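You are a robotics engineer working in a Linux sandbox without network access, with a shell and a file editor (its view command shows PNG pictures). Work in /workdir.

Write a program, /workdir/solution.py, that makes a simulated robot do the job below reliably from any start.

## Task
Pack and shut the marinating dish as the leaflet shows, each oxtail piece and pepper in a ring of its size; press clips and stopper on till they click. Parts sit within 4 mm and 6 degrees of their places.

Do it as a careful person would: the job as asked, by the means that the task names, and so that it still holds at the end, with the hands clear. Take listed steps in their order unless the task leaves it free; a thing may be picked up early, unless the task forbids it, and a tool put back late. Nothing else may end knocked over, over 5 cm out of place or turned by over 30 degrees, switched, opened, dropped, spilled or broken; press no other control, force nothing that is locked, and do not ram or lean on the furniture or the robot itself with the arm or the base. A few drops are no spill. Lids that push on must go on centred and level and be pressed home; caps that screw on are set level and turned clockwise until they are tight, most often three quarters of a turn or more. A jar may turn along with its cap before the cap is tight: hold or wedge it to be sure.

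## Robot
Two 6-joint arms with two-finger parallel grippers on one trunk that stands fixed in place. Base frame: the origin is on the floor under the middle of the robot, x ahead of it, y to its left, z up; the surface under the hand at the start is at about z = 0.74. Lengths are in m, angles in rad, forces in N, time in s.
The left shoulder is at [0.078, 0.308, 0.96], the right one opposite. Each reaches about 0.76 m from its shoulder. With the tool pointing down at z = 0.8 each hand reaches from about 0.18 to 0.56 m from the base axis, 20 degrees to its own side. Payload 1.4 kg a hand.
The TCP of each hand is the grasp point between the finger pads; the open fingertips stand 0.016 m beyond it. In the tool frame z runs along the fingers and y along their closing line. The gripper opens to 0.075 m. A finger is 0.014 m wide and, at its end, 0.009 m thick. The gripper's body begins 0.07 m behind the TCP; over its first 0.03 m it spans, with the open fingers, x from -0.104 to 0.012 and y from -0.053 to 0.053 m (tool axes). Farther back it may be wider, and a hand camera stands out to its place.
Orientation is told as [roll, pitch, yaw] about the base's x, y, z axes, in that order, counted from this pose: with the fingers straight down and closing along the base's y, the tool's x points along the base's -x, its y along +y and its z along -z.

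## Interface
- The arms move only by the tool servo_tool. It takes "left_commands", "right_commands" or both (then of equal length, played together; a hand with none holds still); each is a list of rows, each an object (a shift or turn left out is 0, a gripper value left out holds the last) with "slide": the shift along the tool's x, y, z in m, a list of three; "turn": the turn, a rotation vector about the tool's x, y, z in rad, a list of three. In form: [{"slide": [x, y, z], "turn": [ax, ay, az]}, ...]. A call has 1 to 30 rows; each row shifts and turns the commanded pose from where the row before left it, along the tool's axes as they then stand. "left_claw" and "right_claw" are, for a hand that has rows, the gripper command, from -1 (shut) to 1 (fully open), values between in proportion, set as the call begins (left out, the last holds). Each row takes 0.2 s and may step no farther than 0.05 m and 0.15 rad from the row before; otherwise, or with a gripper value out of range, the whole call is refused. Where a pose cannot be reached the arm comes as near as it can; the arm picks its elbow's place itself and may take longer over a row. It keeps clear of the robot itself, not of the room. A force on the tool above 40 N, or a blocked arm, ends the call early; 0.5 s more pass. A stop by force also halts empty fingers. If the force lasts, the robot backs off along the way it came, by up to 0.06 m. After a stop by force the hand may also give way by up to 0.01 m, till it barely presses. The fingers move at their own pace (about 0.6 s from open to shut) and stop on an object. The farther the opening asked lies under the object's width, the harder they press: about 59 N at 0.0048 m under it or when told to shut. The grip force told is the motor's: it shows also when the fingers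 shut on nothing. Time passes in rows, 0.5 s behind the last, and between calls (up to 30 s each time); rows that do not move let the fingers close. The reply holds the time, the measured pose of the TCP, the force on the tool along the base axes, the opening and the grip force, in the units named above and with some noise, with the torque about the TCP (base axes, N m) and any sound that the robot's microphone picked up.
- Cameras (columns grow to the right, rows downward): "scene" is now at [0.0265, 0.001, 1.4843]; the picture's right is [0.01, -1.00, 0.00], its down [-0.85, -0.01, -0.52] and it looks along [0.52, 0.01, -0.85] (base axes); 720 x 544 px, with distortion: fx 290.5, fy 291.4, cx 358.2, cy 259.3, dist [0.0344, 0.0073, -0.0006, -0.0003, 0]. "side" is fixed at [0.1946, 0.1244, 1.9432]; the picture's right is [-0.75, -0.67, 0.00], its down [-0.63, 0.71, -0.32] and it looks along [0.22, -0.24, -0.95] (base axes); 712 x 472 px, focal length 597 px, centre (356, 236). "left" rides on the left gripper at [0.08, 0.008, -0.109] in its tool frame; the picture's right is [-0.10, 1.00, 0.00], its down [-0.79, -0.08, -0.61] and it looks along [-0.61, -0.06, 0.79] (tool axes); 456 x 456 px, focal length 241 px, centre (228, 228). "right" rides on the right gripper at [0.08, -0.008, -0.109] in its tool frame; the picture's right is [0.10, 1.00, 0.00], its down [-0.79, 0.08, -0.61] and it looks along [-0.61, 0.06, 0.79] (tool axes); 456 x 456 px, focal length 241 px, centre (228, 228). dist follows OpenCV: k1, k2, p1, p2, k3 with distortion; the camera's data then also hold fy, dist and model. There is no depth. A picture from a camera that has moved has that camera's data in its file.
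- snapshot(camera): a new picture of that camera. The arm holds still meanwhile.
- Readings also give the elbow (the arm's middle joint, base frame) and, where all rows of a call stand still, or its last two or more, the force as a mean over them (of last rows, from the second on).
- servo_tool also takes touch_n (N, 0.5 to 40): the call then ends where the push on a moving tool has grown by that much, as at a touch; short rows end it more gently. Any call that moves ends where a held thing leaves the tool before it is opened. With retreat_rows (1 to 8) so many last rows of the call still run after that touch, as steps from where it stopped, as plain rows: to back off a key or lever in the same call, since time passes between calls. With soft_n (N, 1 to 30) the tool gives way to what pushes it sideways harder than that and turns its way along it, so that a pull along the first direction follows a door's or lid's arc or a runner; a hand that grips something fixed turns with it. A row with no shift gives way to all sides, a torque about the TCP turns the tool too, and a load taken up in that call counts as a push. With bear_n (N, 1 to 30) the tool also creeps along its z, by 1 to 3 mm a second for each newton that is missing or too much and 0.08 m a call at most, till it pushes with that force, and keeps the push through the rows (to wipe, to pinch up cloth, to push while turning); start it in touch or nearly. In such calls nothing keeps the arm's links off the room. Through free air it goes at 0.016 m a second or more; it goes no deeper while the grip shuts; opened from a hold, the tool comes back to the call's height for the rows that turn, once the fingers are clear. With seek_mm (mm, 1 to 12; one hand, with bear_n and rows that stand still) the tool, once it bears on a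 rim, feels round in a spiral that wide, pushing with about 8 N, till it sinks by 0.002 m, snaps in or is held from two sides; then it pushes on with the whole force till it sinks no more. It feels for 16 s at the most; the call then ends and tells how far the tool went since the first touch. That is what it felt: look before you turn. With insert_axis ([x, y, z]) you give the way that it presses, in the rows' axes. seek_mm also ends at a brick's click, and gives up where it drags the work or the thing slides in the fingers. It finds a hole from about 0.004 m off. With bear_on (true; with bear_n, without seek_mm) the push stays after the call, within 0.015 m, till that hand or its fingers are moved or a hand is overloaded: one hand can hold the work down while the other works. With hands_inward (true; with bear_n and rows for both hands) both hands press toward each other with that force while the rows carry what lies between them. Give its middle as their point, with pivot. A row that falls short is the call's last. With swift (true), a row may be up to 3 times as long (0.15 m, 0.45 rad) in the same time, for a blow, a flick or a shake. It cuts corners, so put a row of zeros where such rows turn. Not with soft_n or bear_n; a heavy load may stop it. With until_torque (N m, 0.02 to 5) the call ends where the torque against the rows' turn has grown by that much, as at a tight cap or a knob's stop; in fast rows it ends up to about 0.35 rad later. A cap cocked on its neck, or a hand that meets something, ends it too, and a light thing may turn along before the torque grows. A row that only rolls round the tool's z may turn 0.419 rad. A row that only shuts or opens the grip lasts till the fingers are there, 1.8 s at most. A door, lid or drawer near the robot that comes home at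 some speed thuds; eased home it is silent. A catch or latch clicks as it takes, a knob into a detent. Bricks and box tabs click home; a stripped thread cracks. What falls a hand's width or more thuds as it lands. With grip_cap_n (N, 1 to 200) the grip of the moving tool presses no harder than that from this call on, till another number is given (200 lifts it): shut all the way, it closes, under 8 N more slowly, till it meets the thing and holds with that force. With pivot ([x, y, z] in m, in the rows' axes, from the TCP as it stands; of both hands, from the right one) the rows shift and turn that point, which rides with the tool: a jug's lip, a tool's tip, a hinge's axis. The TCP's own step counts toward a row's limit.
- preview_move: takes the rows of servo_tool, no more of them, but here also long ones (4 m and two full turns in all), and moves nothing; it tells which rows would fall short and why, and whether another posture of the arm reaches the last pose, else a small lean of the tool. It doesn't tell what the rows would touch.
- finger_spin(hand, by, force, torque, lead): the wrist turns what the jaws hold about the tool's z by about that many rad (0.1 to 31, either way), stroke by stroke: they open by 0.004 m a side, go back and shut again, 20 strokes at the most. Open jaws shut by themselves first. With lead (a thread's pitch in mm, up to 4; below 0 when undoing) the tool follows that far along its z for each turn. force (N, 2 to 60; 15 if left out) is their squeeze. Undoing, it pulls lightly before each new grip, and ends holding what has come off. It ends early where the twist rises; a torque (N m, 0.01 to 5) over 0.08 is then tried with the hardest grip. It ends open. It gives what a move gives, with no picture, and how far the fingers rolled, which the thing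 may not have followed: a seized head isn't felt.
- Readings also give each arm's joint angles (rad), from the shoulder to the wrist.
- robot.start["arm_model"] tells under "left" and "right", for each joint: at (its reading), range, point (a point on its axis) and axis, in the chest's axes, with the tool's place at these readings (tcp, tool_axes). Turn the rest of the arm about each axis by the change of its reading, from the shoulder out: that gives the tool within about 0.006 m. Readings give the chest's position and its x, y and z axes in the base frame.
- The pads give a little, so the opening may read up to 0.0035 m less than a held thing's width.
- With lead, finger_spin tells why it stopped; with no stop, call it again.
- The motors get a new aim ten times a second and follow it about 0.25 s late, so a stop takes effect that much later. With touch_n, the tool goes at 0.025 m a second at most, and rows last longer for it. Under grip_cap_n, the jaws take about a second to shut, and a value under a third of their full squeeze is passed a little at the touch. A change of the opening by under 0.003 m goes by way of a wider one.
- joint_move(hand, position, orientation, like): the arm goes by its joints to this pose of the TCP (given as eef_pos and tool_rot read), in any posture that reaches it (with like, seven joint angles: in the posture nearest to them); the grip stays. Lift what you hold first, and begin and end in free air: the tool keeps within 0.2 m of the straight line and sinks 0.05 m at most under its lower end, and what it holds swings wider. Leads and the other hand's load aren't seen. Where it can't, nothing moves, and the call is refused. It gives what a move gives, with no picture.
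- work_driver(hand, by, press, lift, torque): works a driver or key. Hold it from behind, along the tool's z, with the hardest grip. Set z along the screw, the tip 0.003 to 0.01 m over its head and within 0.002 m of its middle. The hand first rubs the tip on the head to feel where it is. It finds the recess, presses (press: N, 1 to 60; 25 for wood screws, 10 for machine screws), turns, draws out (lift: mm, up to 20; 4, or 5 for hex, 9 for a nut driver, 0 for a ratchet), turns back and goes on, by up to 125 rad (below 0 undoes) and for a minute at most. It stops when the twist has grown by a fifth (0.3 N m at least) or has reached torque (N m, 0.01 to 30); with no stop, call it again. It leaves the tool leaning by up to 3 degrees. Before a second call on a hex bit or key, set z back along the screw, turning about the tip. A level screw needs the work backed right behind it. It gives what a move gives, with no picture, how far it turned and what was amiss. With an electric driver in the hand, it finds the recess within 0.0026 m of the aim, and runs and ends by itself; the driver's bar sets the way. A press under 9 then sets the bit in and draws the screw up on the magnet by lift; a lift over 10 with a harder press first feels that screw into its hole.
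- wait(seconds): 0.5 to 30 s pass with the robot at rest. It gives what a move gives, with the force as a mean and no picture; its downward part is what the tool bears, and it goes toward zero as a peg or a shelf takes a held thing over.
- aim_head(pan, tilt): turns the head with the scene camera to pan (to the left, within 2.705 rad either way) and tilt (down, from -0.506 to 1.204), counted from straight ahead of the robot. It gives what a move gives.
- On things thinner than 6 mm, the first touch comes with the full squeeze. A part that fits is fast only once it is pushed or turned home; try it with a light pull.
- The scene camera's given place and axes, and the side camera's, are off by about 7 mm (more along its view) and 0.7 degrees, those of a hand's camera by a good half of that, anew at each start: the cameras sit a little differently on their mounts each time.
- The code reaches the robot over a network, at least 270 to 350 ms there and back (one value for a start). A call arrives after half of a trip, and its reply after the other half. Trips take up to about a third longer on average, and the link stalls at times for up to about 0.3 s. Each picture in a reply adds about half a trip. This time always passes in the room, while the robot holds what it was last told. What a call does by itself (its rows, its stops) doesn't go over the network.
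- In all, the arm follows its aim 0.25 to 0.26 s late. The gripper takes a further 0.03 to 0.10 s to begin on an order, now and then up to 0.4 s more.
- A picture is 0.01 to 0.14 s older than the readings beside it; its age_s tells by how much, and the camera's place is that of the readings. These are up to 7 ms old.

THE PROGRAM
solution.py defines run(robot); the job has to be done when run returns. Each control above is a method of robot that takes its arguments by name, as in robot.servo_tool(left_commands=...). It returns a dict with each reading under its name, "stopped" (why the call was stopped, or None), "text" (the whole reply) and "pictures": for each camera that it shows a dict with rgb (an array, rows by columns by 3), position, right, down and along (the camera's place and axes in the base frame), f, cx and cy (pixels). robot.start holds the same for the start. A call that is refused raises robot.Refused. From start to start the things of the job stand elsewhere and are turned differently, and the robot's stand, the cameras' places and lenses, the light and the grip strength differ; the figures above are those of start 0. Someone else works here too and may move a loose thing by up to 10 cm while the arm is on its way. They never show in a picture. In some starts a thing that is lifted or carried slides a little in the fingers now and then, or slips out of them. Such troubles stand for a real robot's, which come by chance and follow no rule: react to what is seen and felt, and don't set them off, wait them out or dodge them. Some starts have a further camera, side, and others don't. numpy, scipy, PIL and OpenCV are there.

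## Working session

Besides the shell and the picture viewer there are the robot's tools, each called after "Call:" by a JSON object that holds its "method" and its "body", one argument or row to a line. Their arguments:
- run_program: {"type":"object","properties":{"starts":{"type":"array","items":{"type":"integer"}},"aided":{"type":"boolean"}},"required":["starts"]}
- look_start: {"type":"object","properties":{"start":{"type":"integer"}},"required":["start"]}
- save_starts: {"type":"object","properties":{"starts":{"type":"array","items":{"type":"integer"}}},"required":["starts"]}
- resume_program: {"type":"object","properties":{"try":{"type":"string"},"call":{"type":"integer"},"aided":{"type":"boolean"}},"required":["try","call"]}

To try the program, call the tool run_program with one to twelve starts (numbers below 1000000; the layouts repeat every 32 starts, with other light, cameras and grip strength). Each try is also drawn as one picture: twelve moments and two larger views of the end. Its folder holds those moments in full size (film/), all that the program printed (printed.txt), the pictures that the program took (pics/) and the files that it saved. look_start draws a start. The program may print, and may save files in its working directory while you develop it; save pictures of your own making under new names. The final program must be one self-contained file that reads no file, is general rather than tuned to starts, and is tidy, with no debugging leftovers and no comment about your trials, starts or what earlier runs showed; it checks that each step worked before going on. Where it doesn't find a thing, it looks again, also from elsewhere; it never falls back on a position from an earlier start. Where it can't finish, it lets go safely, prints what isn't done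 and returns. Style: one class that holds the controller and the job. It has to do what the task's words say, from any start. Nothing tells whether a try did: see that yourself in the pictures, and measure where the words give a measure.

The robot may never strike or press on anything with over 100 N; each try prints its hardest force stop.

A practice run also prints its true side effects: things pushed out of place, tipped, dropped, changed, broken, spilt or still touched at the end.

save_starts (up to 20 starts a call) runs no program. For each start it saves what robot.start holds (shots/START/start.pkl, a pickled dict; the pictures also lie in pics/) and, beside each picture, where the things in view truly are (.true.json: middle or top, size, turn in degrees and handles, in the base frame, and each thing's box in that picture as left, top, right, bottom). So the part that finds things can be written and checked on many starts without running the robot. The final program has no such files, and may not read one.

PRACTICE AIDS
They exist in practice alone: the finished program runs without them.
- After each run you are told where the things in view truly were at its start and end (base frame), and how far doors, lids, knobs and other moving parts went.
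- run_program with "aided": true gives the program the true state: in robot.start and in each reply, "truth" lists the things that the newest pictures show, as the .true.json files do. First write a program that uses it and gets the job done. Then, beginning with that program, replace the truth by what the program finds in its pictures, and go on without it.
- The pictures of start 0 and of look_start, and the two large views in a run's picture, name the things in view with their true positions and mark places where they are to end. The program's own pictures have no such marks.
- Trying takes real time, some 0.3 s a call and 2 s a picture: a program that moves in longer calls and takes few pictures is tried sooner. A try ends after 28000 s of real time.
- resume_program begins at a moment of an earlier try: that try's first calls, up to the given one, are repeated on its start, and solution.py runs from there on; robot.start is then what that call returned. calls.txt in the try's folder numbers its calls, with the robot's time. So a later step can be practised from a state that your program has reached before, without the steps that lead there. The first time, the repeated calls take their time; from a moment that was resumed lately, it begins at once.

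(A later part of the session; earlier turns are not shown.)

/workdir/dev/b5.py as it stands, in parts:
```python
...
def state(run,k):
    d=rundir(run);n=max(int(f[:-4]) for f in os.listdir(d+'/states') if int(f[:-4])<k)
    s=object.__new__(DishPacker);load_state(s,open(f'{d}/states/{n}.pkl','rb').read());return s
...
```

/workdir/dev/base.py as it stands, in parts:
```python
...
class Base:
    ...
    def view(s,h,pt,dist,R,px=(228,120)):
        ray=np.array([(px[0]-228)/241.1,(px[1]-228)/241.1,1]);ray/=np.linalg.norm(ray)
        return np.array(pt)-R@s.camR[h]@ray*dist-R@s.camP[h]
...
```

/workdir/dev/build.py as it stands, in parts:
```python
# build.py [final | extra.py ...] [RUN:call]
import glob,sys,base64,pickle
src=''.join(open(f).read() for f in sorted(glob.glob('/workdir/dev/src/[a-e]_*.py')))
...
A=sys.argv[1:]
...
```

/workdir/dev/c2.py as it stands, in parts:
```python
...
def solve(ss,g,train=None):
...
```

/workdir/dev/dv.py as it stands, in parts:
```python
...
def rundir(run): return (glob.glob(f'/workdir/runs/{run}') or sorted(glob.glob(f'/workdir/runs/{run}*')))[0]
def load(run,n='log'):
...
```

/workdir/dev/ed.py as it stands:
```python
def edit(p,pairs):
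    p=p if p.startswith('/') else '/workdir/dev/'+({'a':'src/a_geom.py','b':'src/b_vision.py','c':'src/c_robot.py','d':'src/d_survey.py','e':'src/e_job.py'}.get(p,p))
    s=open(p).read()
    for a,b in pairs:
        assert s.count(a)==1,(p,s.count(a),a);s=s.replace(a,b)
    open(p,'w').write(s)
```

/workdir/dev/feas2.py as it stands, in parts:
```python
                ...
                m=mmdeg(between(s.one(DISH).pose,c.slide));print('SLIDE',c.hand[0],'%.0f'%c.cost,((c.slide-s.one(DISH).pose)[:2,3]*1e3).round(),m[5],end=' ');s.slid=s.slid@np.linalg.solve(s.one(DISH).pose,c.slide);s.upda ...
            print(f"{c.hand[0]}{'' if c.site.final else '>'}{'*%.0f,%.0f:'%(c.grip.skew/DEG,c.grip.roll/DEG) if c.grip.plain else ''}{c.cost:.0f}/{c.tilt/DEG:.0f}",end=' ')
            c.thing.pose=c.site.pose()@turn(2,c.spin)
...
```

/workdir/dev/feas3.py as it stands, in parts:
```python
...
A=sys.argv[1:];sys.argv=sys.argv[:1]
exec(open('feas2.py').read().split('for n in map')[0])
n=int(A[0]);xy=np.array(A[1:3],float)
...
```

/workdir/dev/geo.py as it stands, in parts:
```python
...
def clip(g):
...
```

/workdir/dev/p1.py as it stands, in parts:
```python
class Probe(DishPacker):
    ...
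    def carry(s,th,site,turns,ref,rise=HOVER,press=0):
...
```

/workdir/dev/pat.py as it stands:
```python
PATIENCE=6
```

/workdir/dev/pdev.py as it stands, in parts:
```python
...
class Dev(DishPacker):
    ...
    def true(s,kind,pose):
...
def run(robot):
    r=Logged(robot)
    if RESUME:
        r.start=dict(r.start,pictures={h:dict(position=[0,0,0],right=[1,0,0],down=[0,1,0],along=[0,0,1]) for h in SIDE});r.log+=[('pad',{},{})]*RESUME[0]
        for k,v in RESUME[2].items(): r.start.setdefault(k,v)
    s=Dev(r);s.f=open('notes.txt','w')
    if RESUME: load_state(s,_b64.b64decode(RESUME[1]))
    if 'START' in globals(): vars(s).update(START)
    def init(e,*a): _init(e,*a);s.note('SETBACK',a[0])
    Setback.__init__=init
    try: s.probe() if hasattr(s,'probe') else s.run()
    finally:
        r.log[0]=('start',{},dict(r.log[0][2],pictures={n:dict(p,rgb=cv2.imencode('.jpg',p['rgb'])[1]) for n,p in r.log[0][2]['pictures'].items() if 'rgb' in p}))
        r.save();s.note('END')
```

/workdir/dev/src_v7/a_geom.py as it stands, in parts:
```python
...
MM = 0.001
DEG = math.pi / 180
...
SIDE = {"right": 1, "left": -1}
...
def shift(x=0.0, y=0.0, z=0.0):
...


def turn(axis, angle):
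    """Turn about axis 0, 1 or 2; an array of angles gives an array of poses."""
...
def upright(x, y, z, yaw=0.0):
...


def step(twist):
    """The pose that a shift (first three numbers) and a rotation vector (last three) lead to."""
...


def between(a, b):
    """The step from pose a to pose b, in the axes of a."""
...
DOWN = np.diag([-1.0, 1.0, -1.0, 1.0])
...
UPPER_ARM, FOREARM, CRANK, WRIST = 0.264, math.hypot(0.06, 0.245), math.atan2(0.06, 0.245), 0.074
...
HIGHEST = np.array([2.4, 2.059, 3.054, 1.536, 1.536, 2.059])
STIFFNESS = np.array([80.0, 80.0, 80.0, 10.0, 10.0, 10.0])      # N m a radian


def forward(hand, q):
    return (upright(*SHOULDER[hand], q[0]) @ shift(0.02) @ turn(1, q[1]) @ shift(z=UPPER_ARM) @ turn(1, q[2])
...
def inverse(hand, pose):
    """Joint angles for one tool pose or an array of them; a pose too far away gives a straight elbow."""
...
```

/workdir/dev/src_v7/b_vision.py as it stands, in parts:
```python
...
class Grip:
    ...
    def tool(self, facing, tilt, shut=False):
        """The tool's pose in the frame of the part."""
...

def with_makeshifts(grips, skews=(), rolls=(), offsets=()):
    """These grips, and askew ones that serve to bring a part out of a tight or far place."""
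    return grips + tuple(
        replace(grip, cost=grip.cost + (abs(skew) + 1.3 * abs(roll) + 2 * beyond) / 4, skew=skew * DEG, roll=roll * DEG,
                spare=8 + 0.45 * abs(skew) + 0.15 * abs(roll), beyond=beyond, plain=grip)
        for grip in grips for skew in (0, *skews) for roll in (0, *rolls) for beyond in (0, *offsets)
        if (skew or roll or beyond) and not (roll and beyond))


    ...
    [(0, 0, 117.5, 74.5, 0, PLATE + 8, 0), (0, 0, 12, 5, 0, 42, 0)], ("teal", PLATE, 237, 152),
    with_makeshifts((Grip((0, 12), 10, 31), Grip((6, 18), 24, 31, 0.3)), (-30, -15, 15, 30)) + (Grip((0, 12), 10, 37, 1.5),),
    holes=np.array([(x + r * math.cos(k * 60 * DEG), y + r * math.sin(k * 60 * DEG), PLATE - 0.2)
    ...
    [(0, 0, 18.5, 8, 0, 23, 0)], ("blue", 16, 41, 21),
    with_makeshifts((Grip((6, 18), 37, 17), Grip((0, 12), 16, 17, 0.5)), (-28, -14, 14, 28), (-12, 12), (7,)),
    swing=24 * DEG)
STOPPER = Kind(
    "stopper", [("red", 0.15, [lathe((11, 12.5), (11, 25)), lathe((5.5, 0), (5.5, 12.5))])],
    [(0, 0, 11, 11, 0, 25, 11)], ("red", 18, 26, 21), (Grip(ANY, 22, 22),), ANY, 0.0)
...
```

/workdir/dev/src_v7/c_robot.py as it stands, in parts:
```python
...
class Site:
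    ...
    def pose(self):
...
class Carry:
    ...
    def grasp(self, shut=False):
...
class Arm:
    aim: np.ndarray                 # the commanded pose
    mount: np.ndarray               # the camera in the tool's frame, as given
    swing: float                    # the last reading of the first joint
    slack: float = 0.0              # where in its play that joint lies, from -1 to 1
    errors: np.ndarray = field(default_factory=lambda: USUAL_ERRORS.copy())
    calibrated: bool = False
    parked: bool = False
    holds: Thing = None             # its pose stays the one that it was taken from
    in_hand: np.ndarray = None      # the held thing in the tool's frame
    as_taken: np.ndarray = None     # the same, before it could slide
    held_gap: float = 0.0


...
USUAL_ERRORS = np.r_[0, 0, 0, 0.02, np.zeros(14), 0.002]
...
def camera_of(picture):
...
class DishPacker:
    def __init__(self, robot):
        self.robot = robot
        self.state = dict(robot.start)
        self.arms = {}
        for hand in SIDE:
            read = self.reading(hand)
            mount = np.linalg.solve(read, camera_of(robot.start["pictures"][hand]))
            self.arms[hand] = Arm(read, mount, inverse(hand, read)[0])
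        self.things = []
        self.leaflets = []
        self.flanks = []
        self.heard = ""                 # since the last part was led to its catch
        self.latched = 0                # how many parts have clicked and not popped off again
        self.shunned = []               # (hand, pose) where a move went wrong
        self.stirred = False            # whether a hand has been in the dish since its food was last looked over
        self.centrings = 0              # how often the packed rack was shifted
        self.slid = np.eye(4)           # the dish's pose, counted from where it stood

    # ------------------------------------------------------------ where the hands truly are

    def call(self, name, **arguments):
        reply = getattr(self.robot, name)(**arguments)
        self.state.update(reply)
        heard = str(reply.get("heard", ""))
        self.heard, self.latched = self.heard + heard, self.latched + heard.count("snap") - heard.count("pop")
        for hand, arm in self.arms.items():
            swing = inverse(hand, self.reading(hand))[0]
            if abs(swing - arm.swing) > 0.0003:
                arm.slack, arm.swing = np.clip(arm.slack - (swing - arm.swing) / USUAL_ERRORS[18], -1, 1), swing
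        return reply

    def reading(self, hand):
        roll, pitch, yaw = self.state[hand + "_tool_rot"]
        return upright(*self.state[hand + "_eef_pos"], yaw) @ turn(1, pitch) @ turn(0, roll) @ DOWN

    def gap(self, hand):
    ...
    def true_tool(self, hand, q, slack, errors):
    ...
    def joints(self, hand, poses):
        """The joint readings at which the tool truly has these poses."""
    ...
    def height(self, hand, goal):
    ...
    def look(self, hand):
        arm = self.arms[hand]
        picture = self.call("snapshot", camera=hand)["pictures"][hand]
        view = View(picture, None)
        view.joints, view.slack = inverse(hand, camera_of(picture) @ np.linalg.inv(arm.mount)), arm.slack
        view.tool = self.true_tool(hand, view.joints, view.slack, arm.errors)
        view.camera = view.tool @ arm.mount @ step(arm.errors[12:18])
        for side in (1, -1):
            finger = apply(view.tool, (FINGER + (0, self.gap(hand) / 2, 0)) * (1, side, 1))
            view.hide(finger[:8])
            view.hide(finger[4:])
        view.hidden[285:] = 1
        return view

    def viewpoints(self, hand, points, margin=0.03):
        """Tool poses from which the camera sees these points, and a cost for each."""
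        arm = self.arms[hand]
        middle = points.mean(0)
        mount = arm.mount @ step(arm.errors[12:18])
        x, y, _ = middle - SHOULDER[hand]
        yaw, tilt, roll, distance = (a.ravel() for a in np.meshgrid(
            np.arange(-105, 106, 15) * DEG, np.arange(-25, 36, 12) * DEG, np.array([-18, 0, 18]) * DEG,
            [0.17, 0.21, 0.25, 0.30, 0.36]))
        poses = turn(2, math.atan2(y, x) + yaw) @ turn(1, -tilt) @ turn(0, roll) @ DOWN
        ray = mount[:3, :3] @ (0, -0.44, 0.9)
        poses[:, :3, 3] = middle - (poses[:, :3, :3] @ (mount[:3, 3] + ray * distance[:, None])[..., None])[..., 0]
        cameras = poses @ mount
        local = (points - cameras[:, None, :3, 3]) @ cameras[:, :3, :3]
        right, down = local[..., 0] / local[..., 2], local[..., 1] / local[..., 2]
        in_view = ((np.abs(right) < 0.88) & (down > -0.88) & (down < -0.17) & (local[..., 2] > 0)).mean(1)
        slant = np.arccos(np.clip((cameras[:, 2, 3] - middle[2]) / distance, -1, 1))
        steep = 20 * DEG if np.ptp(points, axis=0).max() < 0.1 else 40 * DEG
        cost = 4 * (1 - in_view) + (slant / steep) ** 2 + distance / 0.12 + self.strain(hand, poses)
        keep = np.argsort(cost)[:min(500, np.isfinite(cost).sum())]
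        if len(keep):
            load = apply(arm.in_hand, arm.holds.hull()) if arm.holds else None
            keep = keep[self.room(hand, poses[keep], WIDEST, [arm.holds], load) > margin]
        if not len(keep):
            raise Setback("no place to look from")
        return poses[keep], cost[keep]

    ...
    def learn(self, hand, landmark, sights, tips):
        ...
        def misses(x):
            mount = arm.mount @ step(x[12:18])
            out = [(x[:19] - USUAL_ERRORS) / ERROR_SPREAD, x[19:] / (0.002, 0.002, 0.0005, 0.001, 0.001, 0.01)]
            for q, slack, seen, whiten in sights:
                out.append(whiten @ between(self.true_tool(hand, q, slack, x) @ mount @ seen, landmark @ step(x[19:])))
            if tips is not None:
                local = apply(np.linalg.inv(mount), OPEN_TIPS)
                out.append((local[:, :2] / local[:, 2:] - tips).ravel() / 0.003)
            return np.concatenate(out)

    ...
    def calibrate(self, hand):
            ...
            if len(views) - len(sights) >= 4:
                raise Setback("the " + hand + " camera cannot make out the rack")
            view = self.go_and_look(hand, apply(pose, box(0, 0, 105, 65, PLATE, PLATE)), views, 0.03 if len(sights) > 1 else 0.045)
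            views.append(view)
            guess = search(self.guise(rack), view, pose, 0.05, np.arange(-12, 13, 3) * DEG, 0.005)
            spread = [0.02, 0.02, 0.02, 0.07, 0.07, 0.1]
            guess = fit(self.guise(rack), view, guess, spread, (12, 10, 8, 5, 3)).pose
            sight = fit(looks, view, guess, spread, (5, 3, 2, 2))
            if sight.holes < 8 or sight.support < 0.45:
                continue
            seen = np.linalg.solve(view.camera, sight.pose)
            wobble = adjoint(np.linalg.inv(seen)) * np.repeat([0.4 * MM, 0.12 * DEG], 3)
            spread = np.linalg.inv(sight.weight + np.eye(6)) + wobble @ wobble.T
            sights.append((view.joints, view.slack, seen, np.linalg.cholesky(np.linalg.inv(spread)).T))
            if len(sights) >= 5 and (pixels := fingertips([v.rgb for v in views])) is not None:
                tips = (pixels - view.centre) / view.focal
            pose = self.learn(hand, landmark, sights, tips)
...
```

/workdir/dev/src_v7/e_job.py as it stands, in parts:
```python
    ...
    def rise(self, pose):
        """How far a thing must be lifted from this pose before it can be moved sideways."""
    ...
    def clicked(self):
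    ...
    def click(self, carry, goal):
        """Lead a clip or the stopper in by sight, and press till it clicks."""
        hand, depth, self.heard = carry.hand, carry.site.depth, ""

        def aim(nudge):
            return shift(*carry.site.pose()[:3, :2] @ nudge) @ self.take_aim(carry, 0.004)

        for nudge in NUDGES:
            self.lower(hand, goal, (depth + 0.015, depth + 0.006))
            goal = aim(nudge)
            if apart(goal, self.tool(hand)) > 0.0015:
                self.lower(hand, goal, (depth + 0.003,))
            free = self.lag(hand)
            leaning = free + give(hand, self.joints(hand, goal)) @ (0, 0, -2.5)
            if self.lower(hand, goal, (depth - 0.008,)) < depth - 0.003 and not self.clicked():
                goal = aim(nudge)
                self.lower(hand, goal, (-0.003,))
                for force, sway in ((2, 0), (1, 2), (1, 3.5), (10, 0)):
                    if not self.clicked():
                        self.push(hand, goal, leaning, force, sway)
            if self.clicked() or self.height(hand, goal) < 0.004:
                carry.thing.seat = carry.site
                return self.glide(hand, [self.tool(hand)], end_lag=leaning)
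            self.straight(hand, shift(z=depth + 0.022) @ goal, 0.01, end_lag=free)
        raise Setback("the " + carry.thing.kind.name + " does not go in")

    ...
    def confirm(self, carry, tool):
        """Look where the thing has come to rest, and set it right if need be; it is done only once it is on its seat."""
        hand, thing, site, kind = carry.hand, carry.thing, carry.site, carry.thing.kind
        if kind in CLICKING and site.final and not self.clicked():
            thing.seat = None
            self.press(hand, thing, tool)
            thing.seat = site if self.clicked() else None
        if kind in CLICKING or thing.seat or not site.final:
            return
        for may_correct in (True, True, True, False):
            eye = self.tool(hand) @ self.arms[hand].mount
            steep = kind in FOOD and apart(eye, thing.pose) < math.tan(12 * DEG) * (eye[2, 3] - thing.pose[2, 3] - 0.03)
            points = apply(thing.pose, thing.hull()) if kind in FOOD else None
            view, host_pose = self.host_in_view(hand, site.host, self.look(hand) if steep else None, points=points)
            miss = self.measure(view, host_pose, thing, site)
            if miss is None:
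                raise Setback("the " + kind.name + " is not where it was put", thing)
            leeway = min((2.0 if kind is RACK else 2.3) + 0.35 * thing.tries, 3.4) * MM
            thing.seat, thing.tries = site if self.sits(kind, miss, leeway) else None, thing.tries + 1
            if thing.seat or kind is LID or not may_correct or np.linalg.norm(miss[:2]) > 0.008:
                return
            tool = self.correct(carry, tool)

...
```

```bash
cd /workdir/dev; cat > x1.py <<'EOF'
from ed import edit
edit('a',[('''STIFFNESS = np.array([80.0, 80.0, 80.0, 10.0, 10.0, 10.0])      # N m a radian
''','''STIFFNESS = np.array([80.0, 80.0, 80.0, 10.0, 10.0, 10.0])      # N m a radian
MOUNT = {hand: upright(0.0801, -side * 0.0079, -0.1093, (90 - side * 5.6) * DEG) @ turn(0, -37.74 * DEG)
         for hand, side in SIDE.items()}                        # the camera in the tool's frame, as it is told
''')])
edit('b',[('''    """These grips, and askew ones that serve to bring a part out of a tight or far place."""
    return grips + tuple(
        replace(grip, cost=grip.cost + (abs(skew) + 1.3 * abs(roll) + 2 * beyond) / 4, skew=skew * DEG, roll=roll * DEG,
                spare=8 + 0.45 * abs(skew) + 0.15 * abs(roll), beyond=beyond, plain=grip)
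        for grip in grips for skew in (0, *skews) for roll in (0, *rolls) for beyond in (0, *offsets)
        if (skew or roll or beyond) and not (roll and beyond))''','''    """These grips, and askew ones that serve to bring a part out of a tight or far place."""
    return grips + tuple(
        replace(grip, cost=grip.cost + 5 * abs(skew) / max(skews) + abs(roll) / 3 + beyond / 2, skew=skew * DEG, roll=roll * DEG,
                spare=8 + 0.45 * abs(skew) + 0.15 * abs(roll), beyond=beyond, plain=grip)
        for grip in grips for skew in (0, *skews, *np.negative(skews)) for roll in (0, *rolls) for beyond in (0, *offsets)
        if (skew or roll or beyond) and not (roll and beyond))'''),
('def with_makeshifts(grips, skews=(), rolls=(), offsets=()):','def with_makeshifts(grips, skews, rolls=(), offsets=()):'),
('(-30, -15, 15, 30)','(15, 30)'),
('''    with_makeshifts((Grip((6, 18), 37, 17), Grip((0, 12), 16, 17, 0.5)), (-28, -14, 14, 28), (-12, 12), (7,)),
''','''    with_makeshifts((Grip((6, 18), 37, 17),), (13,), (-12, 12), (7,))
    + with_makeshifts((Grip((0, 12), 16, 17, 0.5),), (13, 26, 39, 52), (-12, 12), (7,)),
''')])
edit('c',[('''    aim: np.ndarray                 # the commanded pose
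    mount: np.ndarray               # the camera in the tool's frame, as given
    swing: float                    # the last reading of the first joint
''','''    aim: np.ndarray = None          # the commanded pose
    read: np.ndarray = None         # the pose that the motors have
    offsets: list = field(default_factory=list)     # of the told pose against the told place of the camera
    swing: float = 0.0              # the last reading of the first joint
'''),
('''        self.arms = {}
        for hand in SIDE:
            read = self.reading(hand)
            mount = np.linalg.solve(read, camera_of(robot.start["pictures"][hand]))
            self.arms[hand] = Arm(read, mount, inverse(hand, read)[0])
''','''        self.arms = {hand: Arm() for hand in SIDE}
        for hand, arm in self.arms.items():
            self.take_reading(hand, robot.start["pictures"][hand])
            arm.aim = arm.read
'''),
('''        for hand, arm in self.arms.items():
            swing = inverse(hand, self.reading(hand))[0]
            if abs(swing - arm.swing) > 0.0003:
                arm.slack, arm.swing = np.clip(arm.slack - (swing - arm.swing) / USUAL_ERRORS[18], -1, 1), swing
        return reply

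    def reading(self, hand):
        roll, pitch, yaw = self.state[hand + "_tool_rot"]
        return upright(*self.state[hand + "_eef_pos"], yaw) @ turn(1, pitch) @ turn(0, roll) @ DOWN
''','''        for hand in SIDE:
            self.take_reading(hand, reply.get("pictures", {}).get(hand))
        return reply

    def take_reading(self, hand, picture):
        """Note the pose that the motors have; the told pose is off by a steady amount, the camera's place is not."""
        arm, (roll, pitch, yaw) = self.arms[hand], self.state[hand + "_tool_rot"]
        place, axes = shift(*self.state[hand + "_eef_pos"]), turn(2, yaw) @ turn(1, pitch) @ turn(0, roll) @ DOWN
        if picture:
            arm.read = camera_of(picture) @ np.linalg.inv(MOUNT[hand])
            arm.offsets.append(between(place, arm.read @ axes.T))
        else:
            arm.read = place @ step(np.median(arm.offsets, 0)) @ axes
        swing = inverse(hand, arm.read)[0]
        if abs(swing - arm.swing) > 0.0004:
            arm.slack, arm.swing = np.clip(arm.slack - (swing - arm.swing) / USUAL_ERRORS[18], -1, 1), swing

    def reading(self, hand):
        return self.arms[hand].read
'''),
('''        view.joints, view.slack = inverse(hand, camera_of(picture) @ np.linalg.inv(arm.mount)), arm.slack
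        view.tool = self.true_tool(hand, view.joints, view.slack, arm.errors)
        view.camera = view.tool @ arm.mount @ step(arm.errors[12:18])
''','''        view.joints, view.slack, view.tool = inverse(hand, arm.read), arm.slack, self.tool(hand)
        view.camera = view.tool @ MOUNT[hand] @ step(arm.errors[12:18])
'''),
('mount = arm.mount @ step(arm.errors[12:18])','mount = MOUNT[hand] @ step(arm.errors[12:18])'),
('mount = arm.mount @ step(x[12:18])','mount = MOUNT[hand] @ step(x[12:18])'),
('if sight.holes < 8 or sight.support < 0.45:','if sight.support < (0.45 if sight.holes >= 8 else 0.8):'),
])
edit('e',[('self.arms[hand].mount','MOUNT[hand]'),
('''            if self.clicked() or self.height(hand, goal) < 0.004:
''','''            if self.clicked() or carry.thing.kind is STOPPER and self.height(hand, goal) < 0.004:
''')])
edit('feas2.py',[('''            print(f"{c.hand[0]}''','''            G=c.thing.pose@c.grasp();H=c.site.pose()@turn(2,c.spin)@c.grasp(True);bend=s.joints(c.hand,np.array([G,shift(z=s.rise(c.thing.pose))@G,H,shift(z=s.rise(c.site.pose()))@H]))[:,2].min()-CRANK
            print('B%.2f'%bend if bend<.5 else '',end='')
            print(f"{c.hand[0]}''')])
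EOF
python x1.py; python build.py; cat > g4.py <<'EOF'
from dv import *
L=pickle.load(open(rundir('030_start64')+'/log.pkl','rb'))
class R: start=L[0][2]
s=DishPacker(R());D=[]
for n,kw,r in L[1:]:
    b=s.reading('right');setattr(s.robot,n,lambda **k:r);s.call(n)
    if n=='snapshot' and kw['camera']=='right': D.append((s.reading('right')-b)[:3,3]/MM)
print(np.mean(D,0),np.percentile(np.linalg.norm(D,axis=1),[50,90,97]),np.median(s.arms['right'].offsets,0)/MM)
EOF
python g4.py; (python feas2.py 0 1 2 3 4 5 6 7 8 9 10 11 12 13 14 15 > f_a.txt 2>&1 &  python feas2.py 16 17 18 19 20 21 22 23 24 25 26 27 28 29 30 31 > f_b.txt 2>&1; wait); cat f_a.txt f_b.txt | awk -F'|' '{print $1 "|" $2 "|" $6 "|" $7 "|" $8}' | cut -c1-210
```

```text
[-0.059  0.039  0.003] [0.316 0.679 1.012] [-1.023 -0.291  0.607 -2.314  0.333 -2.07 ]
0 |B0.41l>5/36 r0/0 |r0/0 |B0.43r>*13,12:8/-8 r2/0 r>13/48 r2/0 B0.47r>*-39,0:14/48 r2/0 r>*-13,0:6/16 r3/8 |B0.38r>5/23 r2/0 15s
1 |B0.46l>4/30 r0/0 |r0/0 |B0.43r6/-15 B0.42r5/-15 r2/8 r>4/8 r2/0 |B0.43r4/-8 10s
2 |l2/23 |r0/0 |r3/-8 r2/0 r2/0 SLIDE r 2 [ 22. -13.] 0.0 r3/8 |r3/0 44s
3 |B0.43l7/42 |r0/0 |B0.40r>*-13,12:11/16 r2/0 B0.40r>*-13,0:8/30 r2/0 r>18/36 r3/8 r12/30 |B0.45r>9/30 r2/0 13s
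4 |B0.42l>5/36 r0/0 |B0.46r1/-8 |B0.41r6/-15 B0.40r3/0 r2/0 r2/0 |r3/0 7s
5 |B0.41l1/8 |r0/0 |r5/16 r2/0 r2/0 r>*-39,0:9/8 r2/8 |B0.43r5/-15 10s
6 |l>7/0 r7/42 |r0/0 |r2/0 r>*-39,0:9/-8 r2/0 r>4/0 r2/0 SLIDE r 2 [25.  0.] 0.0 r>3/0 r2/0 |r3/0 36s
7 |l>5/36 r0/0 |B0.38r4/30 |B0.28r5/8 r4/16 B0.46r>7/30 r2/0 FAIL clip [[0.67, -0.21]] |r3/0 9s
8 |l>5/36 r0/0 |B0.42r5/36 |B0.48r3/8 r2/0 r>8/36 r2/0 B0.36r>4/8 r2/0 |r>11/48 r2/0 13s
9 |l1/8 |r0/0 |B0.41r5/8 r4/16 B0.44r3/0 l2/0 |r4/-8 7s
10 |l>*-30,0:14/42 B0.41r5/36 |r1/0 |B0.40r5/16 B0.48r4/-15 r2/8 r2/0 |r3/0 7s
11 |B0.41l1/8 |r0/0 |r3/0 r2/8 r2/0 r>5/16 r2/8 |r3/0 7s
12 |r1/16 |r0/0 |r4/-8 r2/0 r2/0 FAIL clip [[0.17, -0.15]] |r2/0 24s
13 |l5/36 |r0/0 |r2/8 r2/0 r>*0,-12:8/0 r2/0 r>3/0 r2/0 |B0.37r3/0 9s
14 |l>3/30 r0/0 |r0/0 |r2/0 r2/0 r2/0 r2/0 |r2/0 6s
15 |l>4/30 r0/8 |r0/0 |B0.46l4/0 r3/8 B0.42r>*-13,0:12/23 r2/0 r>*0,12:14/-15 B0.45r7/23 |r>4/16 r2/0 12s
16 |l1/16 |r0/0 |B0.39r3/0 r2/0 r2/0 l7/16 |r2/0 10s
17 |l>5/36 r0/0 |r0/0 |B0.36r>*-13,0:7/23 r2/0 B0.33r>9/23 r2/0 r>*-13,0:10/-22 r2/0 r7/16 |r>9/42 r2/0 17s
18 |B0.45l>4/30 r0/0 |r0/0 |r5/16 r5/8 r2/8 r2/0 |B0.35r5/8 7s
19 |l2/23 |r0/0 |r5/16 r2/8 r2/8 r2/0 |r>6/30 r2/0 7s
20 |l2/16 |r0/0 |r3/8 r2/0 r>*-26,0:4/0 r2/0 B0.39r6/16 |r3/0 13s
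21 |l0/8 |r0/0 |r2/8 r2/0 r2/0 r>3/0 r2/0 |r3/0 8s
22 |l>7/42 r0/0 |r0/0 |r6/16 r2/0 B0.36r>*39,0:10/30 r2/0 r>6/23 r3/8 |r2/0 13s
23 |l2/23 |r0/0 |r5/16 r2/0 r>7/23 r2/0 r>9/30 B0.33r4/8 |B0.33r5/-8 10s
24 |l2/23 |r0/0 |l3/8 r2/0 B0.36r>4/0 r2/0 SLIDE r 2 [ 14. -21.] -0.0 r>3/-8 r2/0 |r3/0 41s
25 |B0.44l3/30 |r0/0 |r5/16 r5/8 r4/-8 r2/8 |B0.45r3/0 16s
26 |l2/23 |r0/0 |r4/16 r2/0 B0.45r>*13,0:4/0 r2/0 SLIDE r 2 [25.  0.] 0.0 r>*13,0:4/8 r2/0 |B0.45r3/0 43s
27 |B0.49l>4/30 r0/0 |r0/0 |B0.46r4/-8 l3/8 r>7/30 r2/0 r>3/8 r2/0 |B0.44r3/0 9s
28 |l11/48 |r0/0 |r2/8 r2/8 B0.35r>*13,0:7/23 r2/0 r>5/23 r2/0 |B0.44r3/0 10s
29 |l1/16 |r0/0 |r5/8 r4/16 B0.36l4/8 r3/-8 |B0.40r3/0 6s
30 |l1/16 |r0/0 |r4/0 r2/0 r2/0 r>*-13,0:7/0 r5/8 |r2/0 8s
31 |B0.49l>4/30 r0/0 |r0/0 |B0.42r5/16 B0.42r3/8 r2/0 r>4/8 r2/0 |r2/0 9s
```

```bash
cd /workdir/dev; cat feas3.py; grep "PLAN clip\|SETBACK\|END" ../runs/029_start7/notes.txt | cut -c1-150 | head; python - <<'EOF'
import json,glob
T={}
for f in glob.glob('/workdir/shots/7/pics/*.true.json'):
    j=json.load(open(f));j=j if isinstance(j,list) else j.get('things',j)
    for t in j: T[t['name'],tuple(t['centre'])]=t
for t in T.values():
    if any(k in t['name'] for k in ('clip','dish','stopper','leaf')): print(t['name'],t['centre'],t['yaw'])
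EOF
ls ../shots/7/pics
```

```text
import sys
A=sys.argv[1:];sys.argv=sys.argv[:1]
exec(open('feas2.py').read().split('for n in map')[0])
n=int(A[0]);xy=np.array(A[1:3],float)
st=pickle.load(open(f'/workdir/shots/{n}/start.pkl','rb'));T={}
for f in glob.glob(f'/workdir/shots/{n}/pics/*.true.json'):
    j=json.load(open(f));j=j if isinstance(j,list) else j.get('things',j)
    for t in j: T[t['name'],tuple(t['centre'])]=t
s=P(R(st));s.things=[Thing(kindof(t),tp(t)) for t in T.values() if kindof(t) in (DISH,CLIP,STOPPER)]
D=s.one(DISH).pose;print(D[:3,3])
s.leaflets=[Block(shift(D[0,3]+.25,D[1,3],TABLE)@turn(1,31*DEG)@shift(0.05,0,0.15),np.array([0.05,0.21,0.15]))]
th=min(s.things,key=lambda t:np.linalg.norm(t.pose[:2,3]-xy));print(th.pose[:3,3],heading(th.pose)/DEG)
for t in s.things: print(t.kind.name,t.pose[:2,3],end=';')
out=[]
for hand in SIDE:
  for g in th.kind.grips:
    for f in g.turns:
      for tl in TILTS:
        p=th.pose@g.tool(YAWS[f],tl);a=float(s.strain(hand,p));b=float(s.strain(hand,shift(z=.045)@p,.6));r=s.room(hand,p[None],(g.width+g.spare)*MM,[th],enough=.02)[0]
        if np.isfinite(a): out.append((r*1e3,hand,g.width,g.skew/DEG,g.roll/DEG,g.beyond,f*15,tl/DEG,a,b))
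print()
for o in sorted(out,reverse=True)[:8]: print(*[x if isinstance(x,str) else round(x,1) for x in o])
if len(A)>3:
  for dx,dy in ((.042,0),(.03,-.03),(0,-.042),(.3,0)):
    s.update(s.one(DISH),shift(dx,dy)@D);o=s.options(th,th.pose,True)
    b=sorted((c.min(),h,g.width,round(g.skew/DEG),round(g.roll/DEG),g.beyond,np.unravel_index(c.argmin(),c.shape)) for (h,g),c in o.items())[:3]
    print(dx,dy,[(round(x[0],1),*x[1:6],int(x[6][0])*15,round(TILTS[x[6][1]]/DEG)) for x in b])
123 328s SETBACK the pepper is not where it was seen
402 1051s SETBACK the large oxtail is not where it was seen
552 1439s PLAN clip [563.3 -397.9 740.0] right seat [356.7 -97.2 786.0] cost 3.0 w37 face 270 tilt 8 spin 180   cpu 2.5
554 1446s PLAN clip [583.3 -404.8 740.0] right seat [356.7 -97.2 786.0] cost 4.4 w37 face 270 tilt 16 spin 180   cpu 2.4
556 1451s PLAN clip [567.4 -399.5 740.0] right seat [356.7 -97.2 786.0] cost 3.2 w37 face 270 tilt 8 spin 180   cpu 2.6
576 1493s PLAN clip [514.4 -80.4 740.0] right seat [432.4 -99.2 786.0] cost 2.7 w37 face 270 tilt 8 spin 180   cpu 1.4
597 1538s PLAN clip [658.0 -223.2 740.0] right REST [356.0 -484.0 740.0] cost 6.1 w37 face 270 tilt 30 spin 105   cpu 5.2
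601 1556s PLAN clip [671.4 -221.2 740.0] right REST [340.0 -516.0 740.0] cost 7.3 w37 face 270 tilt 36 spin 105   cpu 5.1
618 1606s PLAN clip [340.0 -516.0 740.0] right seat [347.7 -376.4 786.0] cost 1.6 w37 face 270 tilt 0 spin 0   cpu 0.6
652 1677s PLAN clip [599.3 -135.2 740.0] right REST [356.0 -484.0 740.0] cost 5.7 w16 face 180 tilt 23 spin 165   cpu 5.0
marinating dish [0.4, -0.228, 0.77] -92.0
lid clip [0.671, -0.213, 0.751] -10.0
lid clip [0.613, -0.126, 0.751] -114.0
lid clip [0.573, -0.387, 0.751] -37.0
lid clip [0.526, -0.071, 0.751] 98.0
vent stopper [0.554, -0.206, 0.752] 83.0
000_left.json
000_left.png
000_left.true.json
000_right.json
000_right.png
000_right.true.json
000_scene.json
000_scene.png
000_scene.true.json
000_side.json
000_side.png
000_side.true.json
```

```bash
cd /workdir/dev; python - <<'EOF'
from ed import edit
edit('pdev.py',[("r.start=dict(r.start,pictures={h:dict(position=[0,0,0],right=[1,0,0],down=[0,1,0],along=[0,0,1]) for h in SIDE})","r.start=dict(r.start,pictures={h:dict(position=[0,0,0],right=[1,0,0],down=[0,1,0],along=[0,0,1]) for h in SIDE})")])
EOF
python build.py pat.py
```

```text
(no output)
```

Call:
{"method": "run_program", "body": {
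  "starts": [74,67,81],
  "aided": true
}}

```text
start 74: the program ran to its end; ended at 1537 s after 611 calls; force stops 0; side effects: none; picture: runs/031_start74/film.png
truly, at the start (base frame, m): marinating dish middle [0.405, -0.25, 0.77], turned -90.0 degrees; marinating rack middle [0.67, 0.1, 0.761], turned -153.0 degrees; large curried oxtail piece middle [0.42, 0.05, 0.761], turned 15.0 degrees; large curried oxtail piece middle [0.456, 0.247, 0.757], turned -14.0 degrees; large curried oxtail piece middle [0.336, -0.025, 0.761], turned 64.0 degrees; large curried oxtail piece middle [0.336, 0.125, 0.761], turned 131.0 degrees; small curried oxtail piece middle [0.332, 0.051, 0.761], turned -70.0 degrees; small curried oxtail piece middle [0.28, -0.161, 0.757], turned -165.0 degrees; scotch bonnet pepper middle [0.539, -0.091, 0.756], turned 25.0 degrees; scotch bonnet pepper middle [0.602, -0.055, 0.756], turned 65.0 degrees; marinating lid middle [0.464, -0.628, 0.757], turned 121.0 degrees; lid clip middle [0.596, -0.39, 0.751], turned -11.0 degrees; lid clip middle [0.545, -0.187, 0.751], turned 47.0 degrees; lid clip middle [0.6, -0.21, 0.751], turned -103.0 degrees; lid clip middle [0.533, -0.408, 0.751], turned -74.0 degrees; vent stopper middle [0.568, -0.306, 0.752], turned -144.0 degrees
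truly, at the end (base frame, m): marinating dish middle [0.406, -0.25, 0.77], turned -90.0 degrees; marinating rack middle [0.405, -0.25, 0.767], turned 90.0 degrees; large curried oxtail piece middle [0.366, -0.175, 0.77], turned 47.0 degrees; large curried oxtail piece middle [0.444, -0.174, 0.77], turned 34.0 degrees; large curried oxtail piece middle [0.367, -0.327, 0.77], turned -41.0 degrees; large curried oxtail piece middle [0.442, -0.324, 0.77], turned 18.0 degrees; small curried oxtail piece middle [0.45, -0.252, 0.77], turned -76.0 degrees; small curried oxtail piece middle [0.36, -0.253, 0.77], turned 50.0 degrees; scotch bonnet pepper middle [0.405, -0.287, 0.769], turned -176.0 degrees; scotch bonnet pepper middle [0.405, -0.214, 0.769], turned -95.0 degrees; marinating lid middle [0.406, -0.25, 0.81], turned -90.0 degrees; lid clip middle [0.444, -0.111, 0.799], turned 90.0 degrees; lid clip middle [0.368, -0.389, 0.799], turned -89.0 degrees; lid clip middle [0.368, -0.111, 0.799], turned 90.0 degrees; lid clip middle [0.444, -0.389, 0.799], turned -90.0 degrees; vent stopper middle [0.406, -0.25, 0.828], turned -119.0 degrees
Setback: the hand does not get down to the large oxtail
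Setback: the clip is not where it was seen
The dish is packed and shut.

start 67: the program ran to its end; ended at 1775 s after 679 calls; force stops 0; side effects: ma large2 on the floor; picture: runs/031_start67/film.png
truly, at the start (base frame, m): marinating dish middle [0.455, -0.1, 0.77], turned -90.0 degrees; marinating rack middle [0.683, 0.297, 0.761], turned 128.0 degrees; large curried oxtail piece middle [0.366, 0.4, 0.757], turned -164.0 degrees; large curried oxtail piece middle [0.494, 0.402, 0.757], turned -21.0 degrees; large curried oxtail piece middle [0.442, 0.191, 0.761], turned -59.0 degrees; large curried oxtail piece middle [0.441, 0.269, 0.761], turned 80.0 degrees; small curried oxtail piece middle [0.33, -0.013, 0.757], turned 75.0 degrees; small curried oxtail piece middle [0.467, 0.117, 0.761], turned -1.0 degrees; scotch bonnet pepper middle [0.593, -0.16, 0.756], turned 77.0 degrees; scotch bonnet pepper middle [0.372, -0.308, 0.756], turned -16.0 degrees; marinating lid middle [0.51, -0.482, 0.757], turned 168.0 degrees; lid clip middle [0.577, -0.085, 0.751], turned -165.0 degrees; lid clip middle [0.662, -0.319, 0.751], turned -61.0 degrees; lid clip middle [0.647, -0.18, 0.751], turned 132.0 degrees; lid clip middle [0.636, -0.236, 0.751], turned 42.0 degrees; vent stopper middle [0.584, -0.009, 0.752], turned -2.0 degrees
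truly, at the end (base frame, m): marinating dish middle [0.455, -0.1, 0.77], turned -90.0 degrees; marinating rack middle [0.454, -0.099, 0.767], turned 91.0 degrees; large curried oxtail piece middle [0.491, -0.024, 0.77], turned 121.0 degrees; large curried oxtail piece middle [0.415, -0.024, 0.77], turned -98.0 degrees; large curried oxtail piece middle [0.661, 0.196, 0.021], turned 155.0 degrees; large curried oxtail piece middle [0.417, -0.177, 0.77], turned 114.0 degrees; small curried oxtail piece middle [0.499, -0.099, 0.77], turned -77.0 degrees; small curried oxtail piece middle [0.412, -0.1, 0.77], turned 19.0 degrees; scotch bonnet pepper middle [0.453, -0.065, 0.769], turned 170.0 degrees; scotch bonnet pepper middle [0.455, -0.134, 0.769], turned 163.0 degrees; marinating lid middle [0.51, -0.482, 0.757], turned 168.0 degrees; lid clip middle [0.577, -0.085, 0.751], turned -165.0 degrees; lid clip middle [0.662, -0.319, 0.751], turned -61.0 degrees; lid clip middle [0.647, -0.18, 0.751], turned 132.0 degrees; lid clip middle [0.636, -0.236, 0.751], turned 42.0 degrees; vent stopper middle [0.584, -0.009, 0.752], turned -2.0 degrees
Setback: the rack does not go in
Setback: the rack is not where it was seen
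Setback: the pepper is not where it was seen
Setback: the large oxtail is not where it was seen
Setback: the large oxtail is not where it was seen
Setback: the large oxtail is not where it was seen
Setback: a large oxtail is not to be seen
Setback: a large oxtail is not to be seen
Setback: a large oxtail is not to be seen
Setback: a large oxtail is not to be seen
Not done: 1 x large oxtail, 1 x lid, 4 x clip, 1 x stopper

start 81: the program ran to its end; ended at 1613 s after 639 calls; force stops 0; side effects: none; picture: runs/031_start81/film.png
truly, at the start (base frame, m): marinating dish middle [0.459, -0.173, 0.77], turned -89.0 degrees; marinating rack middle [0.629, 0.218, 0.761], turned 79.0 degrees; large curried oxtail piece middle [0.449, 0.198, 0.761], turned -71.0 degrees; large curried oxtail piece middle [0.448, 0.122, 0.761], turned -4.0 degrees; large curried oxtail piece middle [0.38, 0.049, 0.761], turned 63.0 degrees; large curried oxtail piece middle [0.413, 0.295, 0.757], turned 7.0 degrees; small curried oxtail piece middle [0.319, 0.182, 0.757], turned -16.0 degrees; small curried oxtail piece middle [0.447, 0.047, 0.761], turned -4.0 degrees; scotch bonnet pepper middle [0.594, -0.063, 0.756], turned -100.0 degrees; scotch bonnet pepper middle [0.605, -0.182, 0.756], turned 170.0 degrees; marinating lid middle [0.49, -0.49, 0.757], turned -167.0 degrees; lid clip middle [0.344, -0.116, 0.751], turned -6.0 degrees; lid clip middle [0.634, -0.255, 0.751], turned 121.0 degrees; lid clip middle [0.637, -0.325, 0.751], turned -81.0 degrees; lid clip middle [0.575, -0.267, 0.751], turned 171.0 degrees; vent stopper middle [0.606, 0.01, 0.752], turned 72.0 degrees
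truly, at the end (base frame, m): marinating dish middle [0.459, -0.172, 0.77], turned -89.0 degrees; marinating rack middle [0.459, -0.173, 0.767], turned 91.0 degrees; large curried oxtail piece middle [0.498, -0.246, 0.77], turned -171.0 degrees; large curried oxtail piece middle [0.495, -0.098, 0.77], turned 17.0 degrees; large curried oxtail piece middle [0.422, -0.251, 0.77], turned -29.0 degrees; large curried oxtail piece middle [0.418, -0.096, 0.77], turned -55.0 degrees; small curried oxtail piece middle [0.501, -0.171, 0.77], turned 81.0 degrees; small curried oxtail piece middle [0.415, -0.172, 0.77], turned -73.0 degrees; scotch bonnet pepper middle [0.459, -0.209, 0.769], turned -78.0 degrees; scotch bonnet pepper middle [0.459, -0.137, 0.769], turned 22.0 degrees; marinating lid middle [0.459, -0.172, 0.81], turned -89.0 degrees; lid clip middle [0.495, -0.033, 0.799], turned -89.0 degrees; lid clip middle [0.424, -0.312, 0.799], turned 91.0 degrees; lid clip middle [0.5, -0.311, 0.799], turned -89.0 degrees; lid clip middle [0.419, -0.034, 0.799], turned -89.0 degrees; vent stopper middle [0.459, -0.172, 0.828], turned 144.0 degrees
The dish is packed and shut.
```

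```bash
cd /workdir/runs; cat > ../dev/sm.sh <<'EOF'
#!/bin/bash
# sm.sh RUN : short account of a run
grep "PLAN\|SETBACK\|EXCEPTION\|CORRECT\|PRESS\|pop\|reach\|force\|would" /workdir/runs/$1*/notes.txt | sed -e 's/\.[0-9]\b//g' -e 's/ cpu.*//' -e 's/ oxtail//' -e 's/ spin.*skew/ skew/' -e 's/ spin.*//' -e 's/ 7[0-9][0-9]\]/]/g' -e 's/PLAN //' -e 's/ [0-9]*s / /' | cut -c1-130
grep INSPECTED /workdir/runs/$1*/notes.txt | tail -1 | cut -c1-200
EOF
chmod +x ../dev/sm.sh; ../dev/sm.sh 031_start67
```

```text
21 rack [682 300] left seat [450 -95] cost 8 w24 face 270 tilt 48
50 SETBACK the rack does not go in
62 rack [683 299] left REST [451 -128 800] cost 7 w24 face 270 tilt 42 skew -15 roll 0 
84 rack [451 -128 800] right seat [451 -98] cost 0 w10 face 0 tilt 0
104 rack [451 -128 800] right seat [451 -98] cost 0 w10 face 0 tilt 8
108 SETBACK the rack is not where it was seen
110 rack [450 -127] right seat [451 -98] cost 0 w24 face 90 tilt 0
138 pepper [363 -304] right seat [449 -132] cost 1 w31 face 150 tilt 0
168 pepper [511 503] left REST [260 -20] cost 2 w31 face 120 tilt 0
173 SETBACK the pepper is not where it was seen
179 pepper [586 -159] right REST [356 -324] cost 4 w31 face 210 tilt 23
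201 pepper [356 -324] right seat [446 -60] cost 1 w31 face 210 tilt 0
231 small [464 120] left seat [403 -97] cost 5 w43 face 225 tilt 16
271 small [324 -5] right seat [491 -96] cost 4 w43 face 330 tilt 8
299 large [366 408] left seat [487 -21] cost 5 w48 face 195 tilt -8
343 large [438 273] right REST [388 -324] cost 13 w55 face 285 tilt 54
348 SETBACK the large is not where it was seen
354 large [438 272] right REST [388 -324] cost 16 w55 face 285 tilt 54
359 SETBACK the large is not where it was seen
365 large [438 272] left REST [308 28] cost 3 w55 face 285 tilt 0
389 large [308 28] right seat [410 -172] cost 2 w48 face 195 tilt -8
422 large [494 408] left REST [324 44] cost 4 w48 face 15 tilt 0
443 large [324 44] right seat [408 -21] cost 3 w48 face 345 tilt -8
477  CORRECT large TRUE[3 -0 0 2] tilt 0 EST[2 -1 0]
495 large [439 195] left REST [292 -20] cost 4 w48 face 345 tilt 0
516 large [292 -20] right seat [486 -172] cost 4 w48 face 195 tilt 0
523 SETBACK the large is not where it was seen
564 SETBACK a large is not to be seen
602 SETBACK a large is not to be seen
640 SETBACK a large is not to be seen
678 SETBACK a large is not to be seen
493 1293s  INSPECTED True est [0.6 0.5 -179.3] rack[-1.0 -1.0 1.0] la1.7/2.0 la0.5/2.0 la1.4/1.0 sm1.3/1.0 sm2.0/1.0 sc2.0/2.2 sc1.1/2.0
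```

```bash
cd /workdir/runs; for r in 031_start74 031_start81; do grep "SETBACK\|EXCEPTION\|CORRECT\|PRESS\|pop\|reach\|force\|would" $r/notes.txt | cut -c1-130;  grep INSPECTED $r/notes.txt | tail -1| cut -c1-200; grep "CONFIRM" $r/notes.txt | grep -o "CONFIRM.*TRUE.*" | sed -e 's/CONFIRM //' -e 's/ oxtail//' | head -11; done
```

```text
47 132s  CORRECT rack TRUE[-2.0 -3.0 0.0 -0.0] tilt 0 EST[-2.0 -1.6 0.0]
338 886s  CORRECT large oxtail TRUE[-1.4 -0.2 0.0 -2.2] tilt 0 EST[-2.5 0.0 0.0]
351 914s SETBACK the hand does not get down to the large oxtail
506 1298s SETBACK the clip is not where it was seen
433 1125s  INSPECTED True est [-0.0 -0.0 0.0] rack[-0.0 -1.0 0.0] la1.4/2.2 la1.0/0.0 la1.0/1.4 la2.2/2.8 sm2.2/2.0 sm3.2/3.6 sc1.0/1.4 sc0.0/1.0
rack True TRUE[-1.0 -0.0 0.0 -0.0] tilt 0 EST[-0.1 1.7 0.0]
pepper True TRUE[-0.0 0.0 0.0 34.0] tilt 0 EST[0.1 0.1 0.0]
pepper True TRUE[0.3 1.0 0.0 70.0] tilt 0 EST[-0.0 0.1 0.0]
small True TRUE[0.2 1.4 0.0 -3.4] tilt 0 EST[-0.7 1.7 0.0]
small True TRUE[-0.2 -1.0 0.0 0.4] tilt 0 EST[-0.0 -1.4 0.0]
large True TRUE[1.2 1.6 0.0 9.5] tilt 0 EST[0.1 1.8 0.0]
large True TRUE[-0.7 0.7 0.0 2.9] tilt 0 EST[-1.1 -0.4 0.0]
large False TRUE[-1.4 -0.2 0.0 -2.2] tilt 0 EST[-2.5 0.0 0.0]
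large True TRUE[-0.4 -0.9 0.0 7.8] tilt 0 EST[-1.0 -1.0 0.0]
large True TRUE[2.2 0.4 0.0 2.6] tilt 0 EST[1.9 0.6 0.0]
lid True TRUE[0.0 1.0 1.0 0.0] tilt 0 EST[0.2 -0.6 0.0]
359 924s  CORRECT large oxtail TRUE[2.9 0.0 0.0 -2.4] tilt 0 EST[3.8 -0.6 0.0]
432 1121s  INSPECTED True est [-0.3 0.7 -0.2] rack[1.0 -0.0 -0.0] la2.3/1.4 la1.8/2.7 la1.4/2.4 la2.4/1.8 sm2.3/2.0 sm1.8/0.8 sc0.6/1.2 sc0.6/1.2
rack True TRUE[1.0 -0.0 0.0 -0.0] tilt 0 EST[-0.0 -0.2 0.0]
pepper True TRUE[0.6 -0.2 0.0 86.0] tilt 0 EST[0.3 -0.3 0.0]
pepper True TRUE[1.6 -0.4 0.0 6.0] tilt 0 EST[0.5 -0.2 0.0]
small True TRUE[1.8 1.0 0.0 -13.3] tilt 0 EST[1.8 1.0 0.0]
small True TRUE[1.0 -1.2 0.0 -7.5] tilt 0 EST[1.2 -0.8 0.0]
large True TRUE[-1.2 -0.6 0.0 11.7] tilt 0 EST[-1.3 -0.6 0.0]
large True TRUE[-2.3 -0.2 0.0 6.1] tilt 0 EST[-2.2 -0.1 0.0]
large True TRUE[0.4 1.8 0.0 -0.4] tilt 0 EST[-0.0 1.7 0.0]
large True TRUE[-1.5 0.9 0.0 9.0] tilt 0 EST[-1.9 0.7 0.0]
lid True TRUE[0.0 1.0 1.0 0.0] tilt 0 EST[-0.7 0.6 0.0]
clip True TRUE[0.6 2.8 12.0 0.0] tilt 1 EST[-0.0 -0.0 0.0]
```

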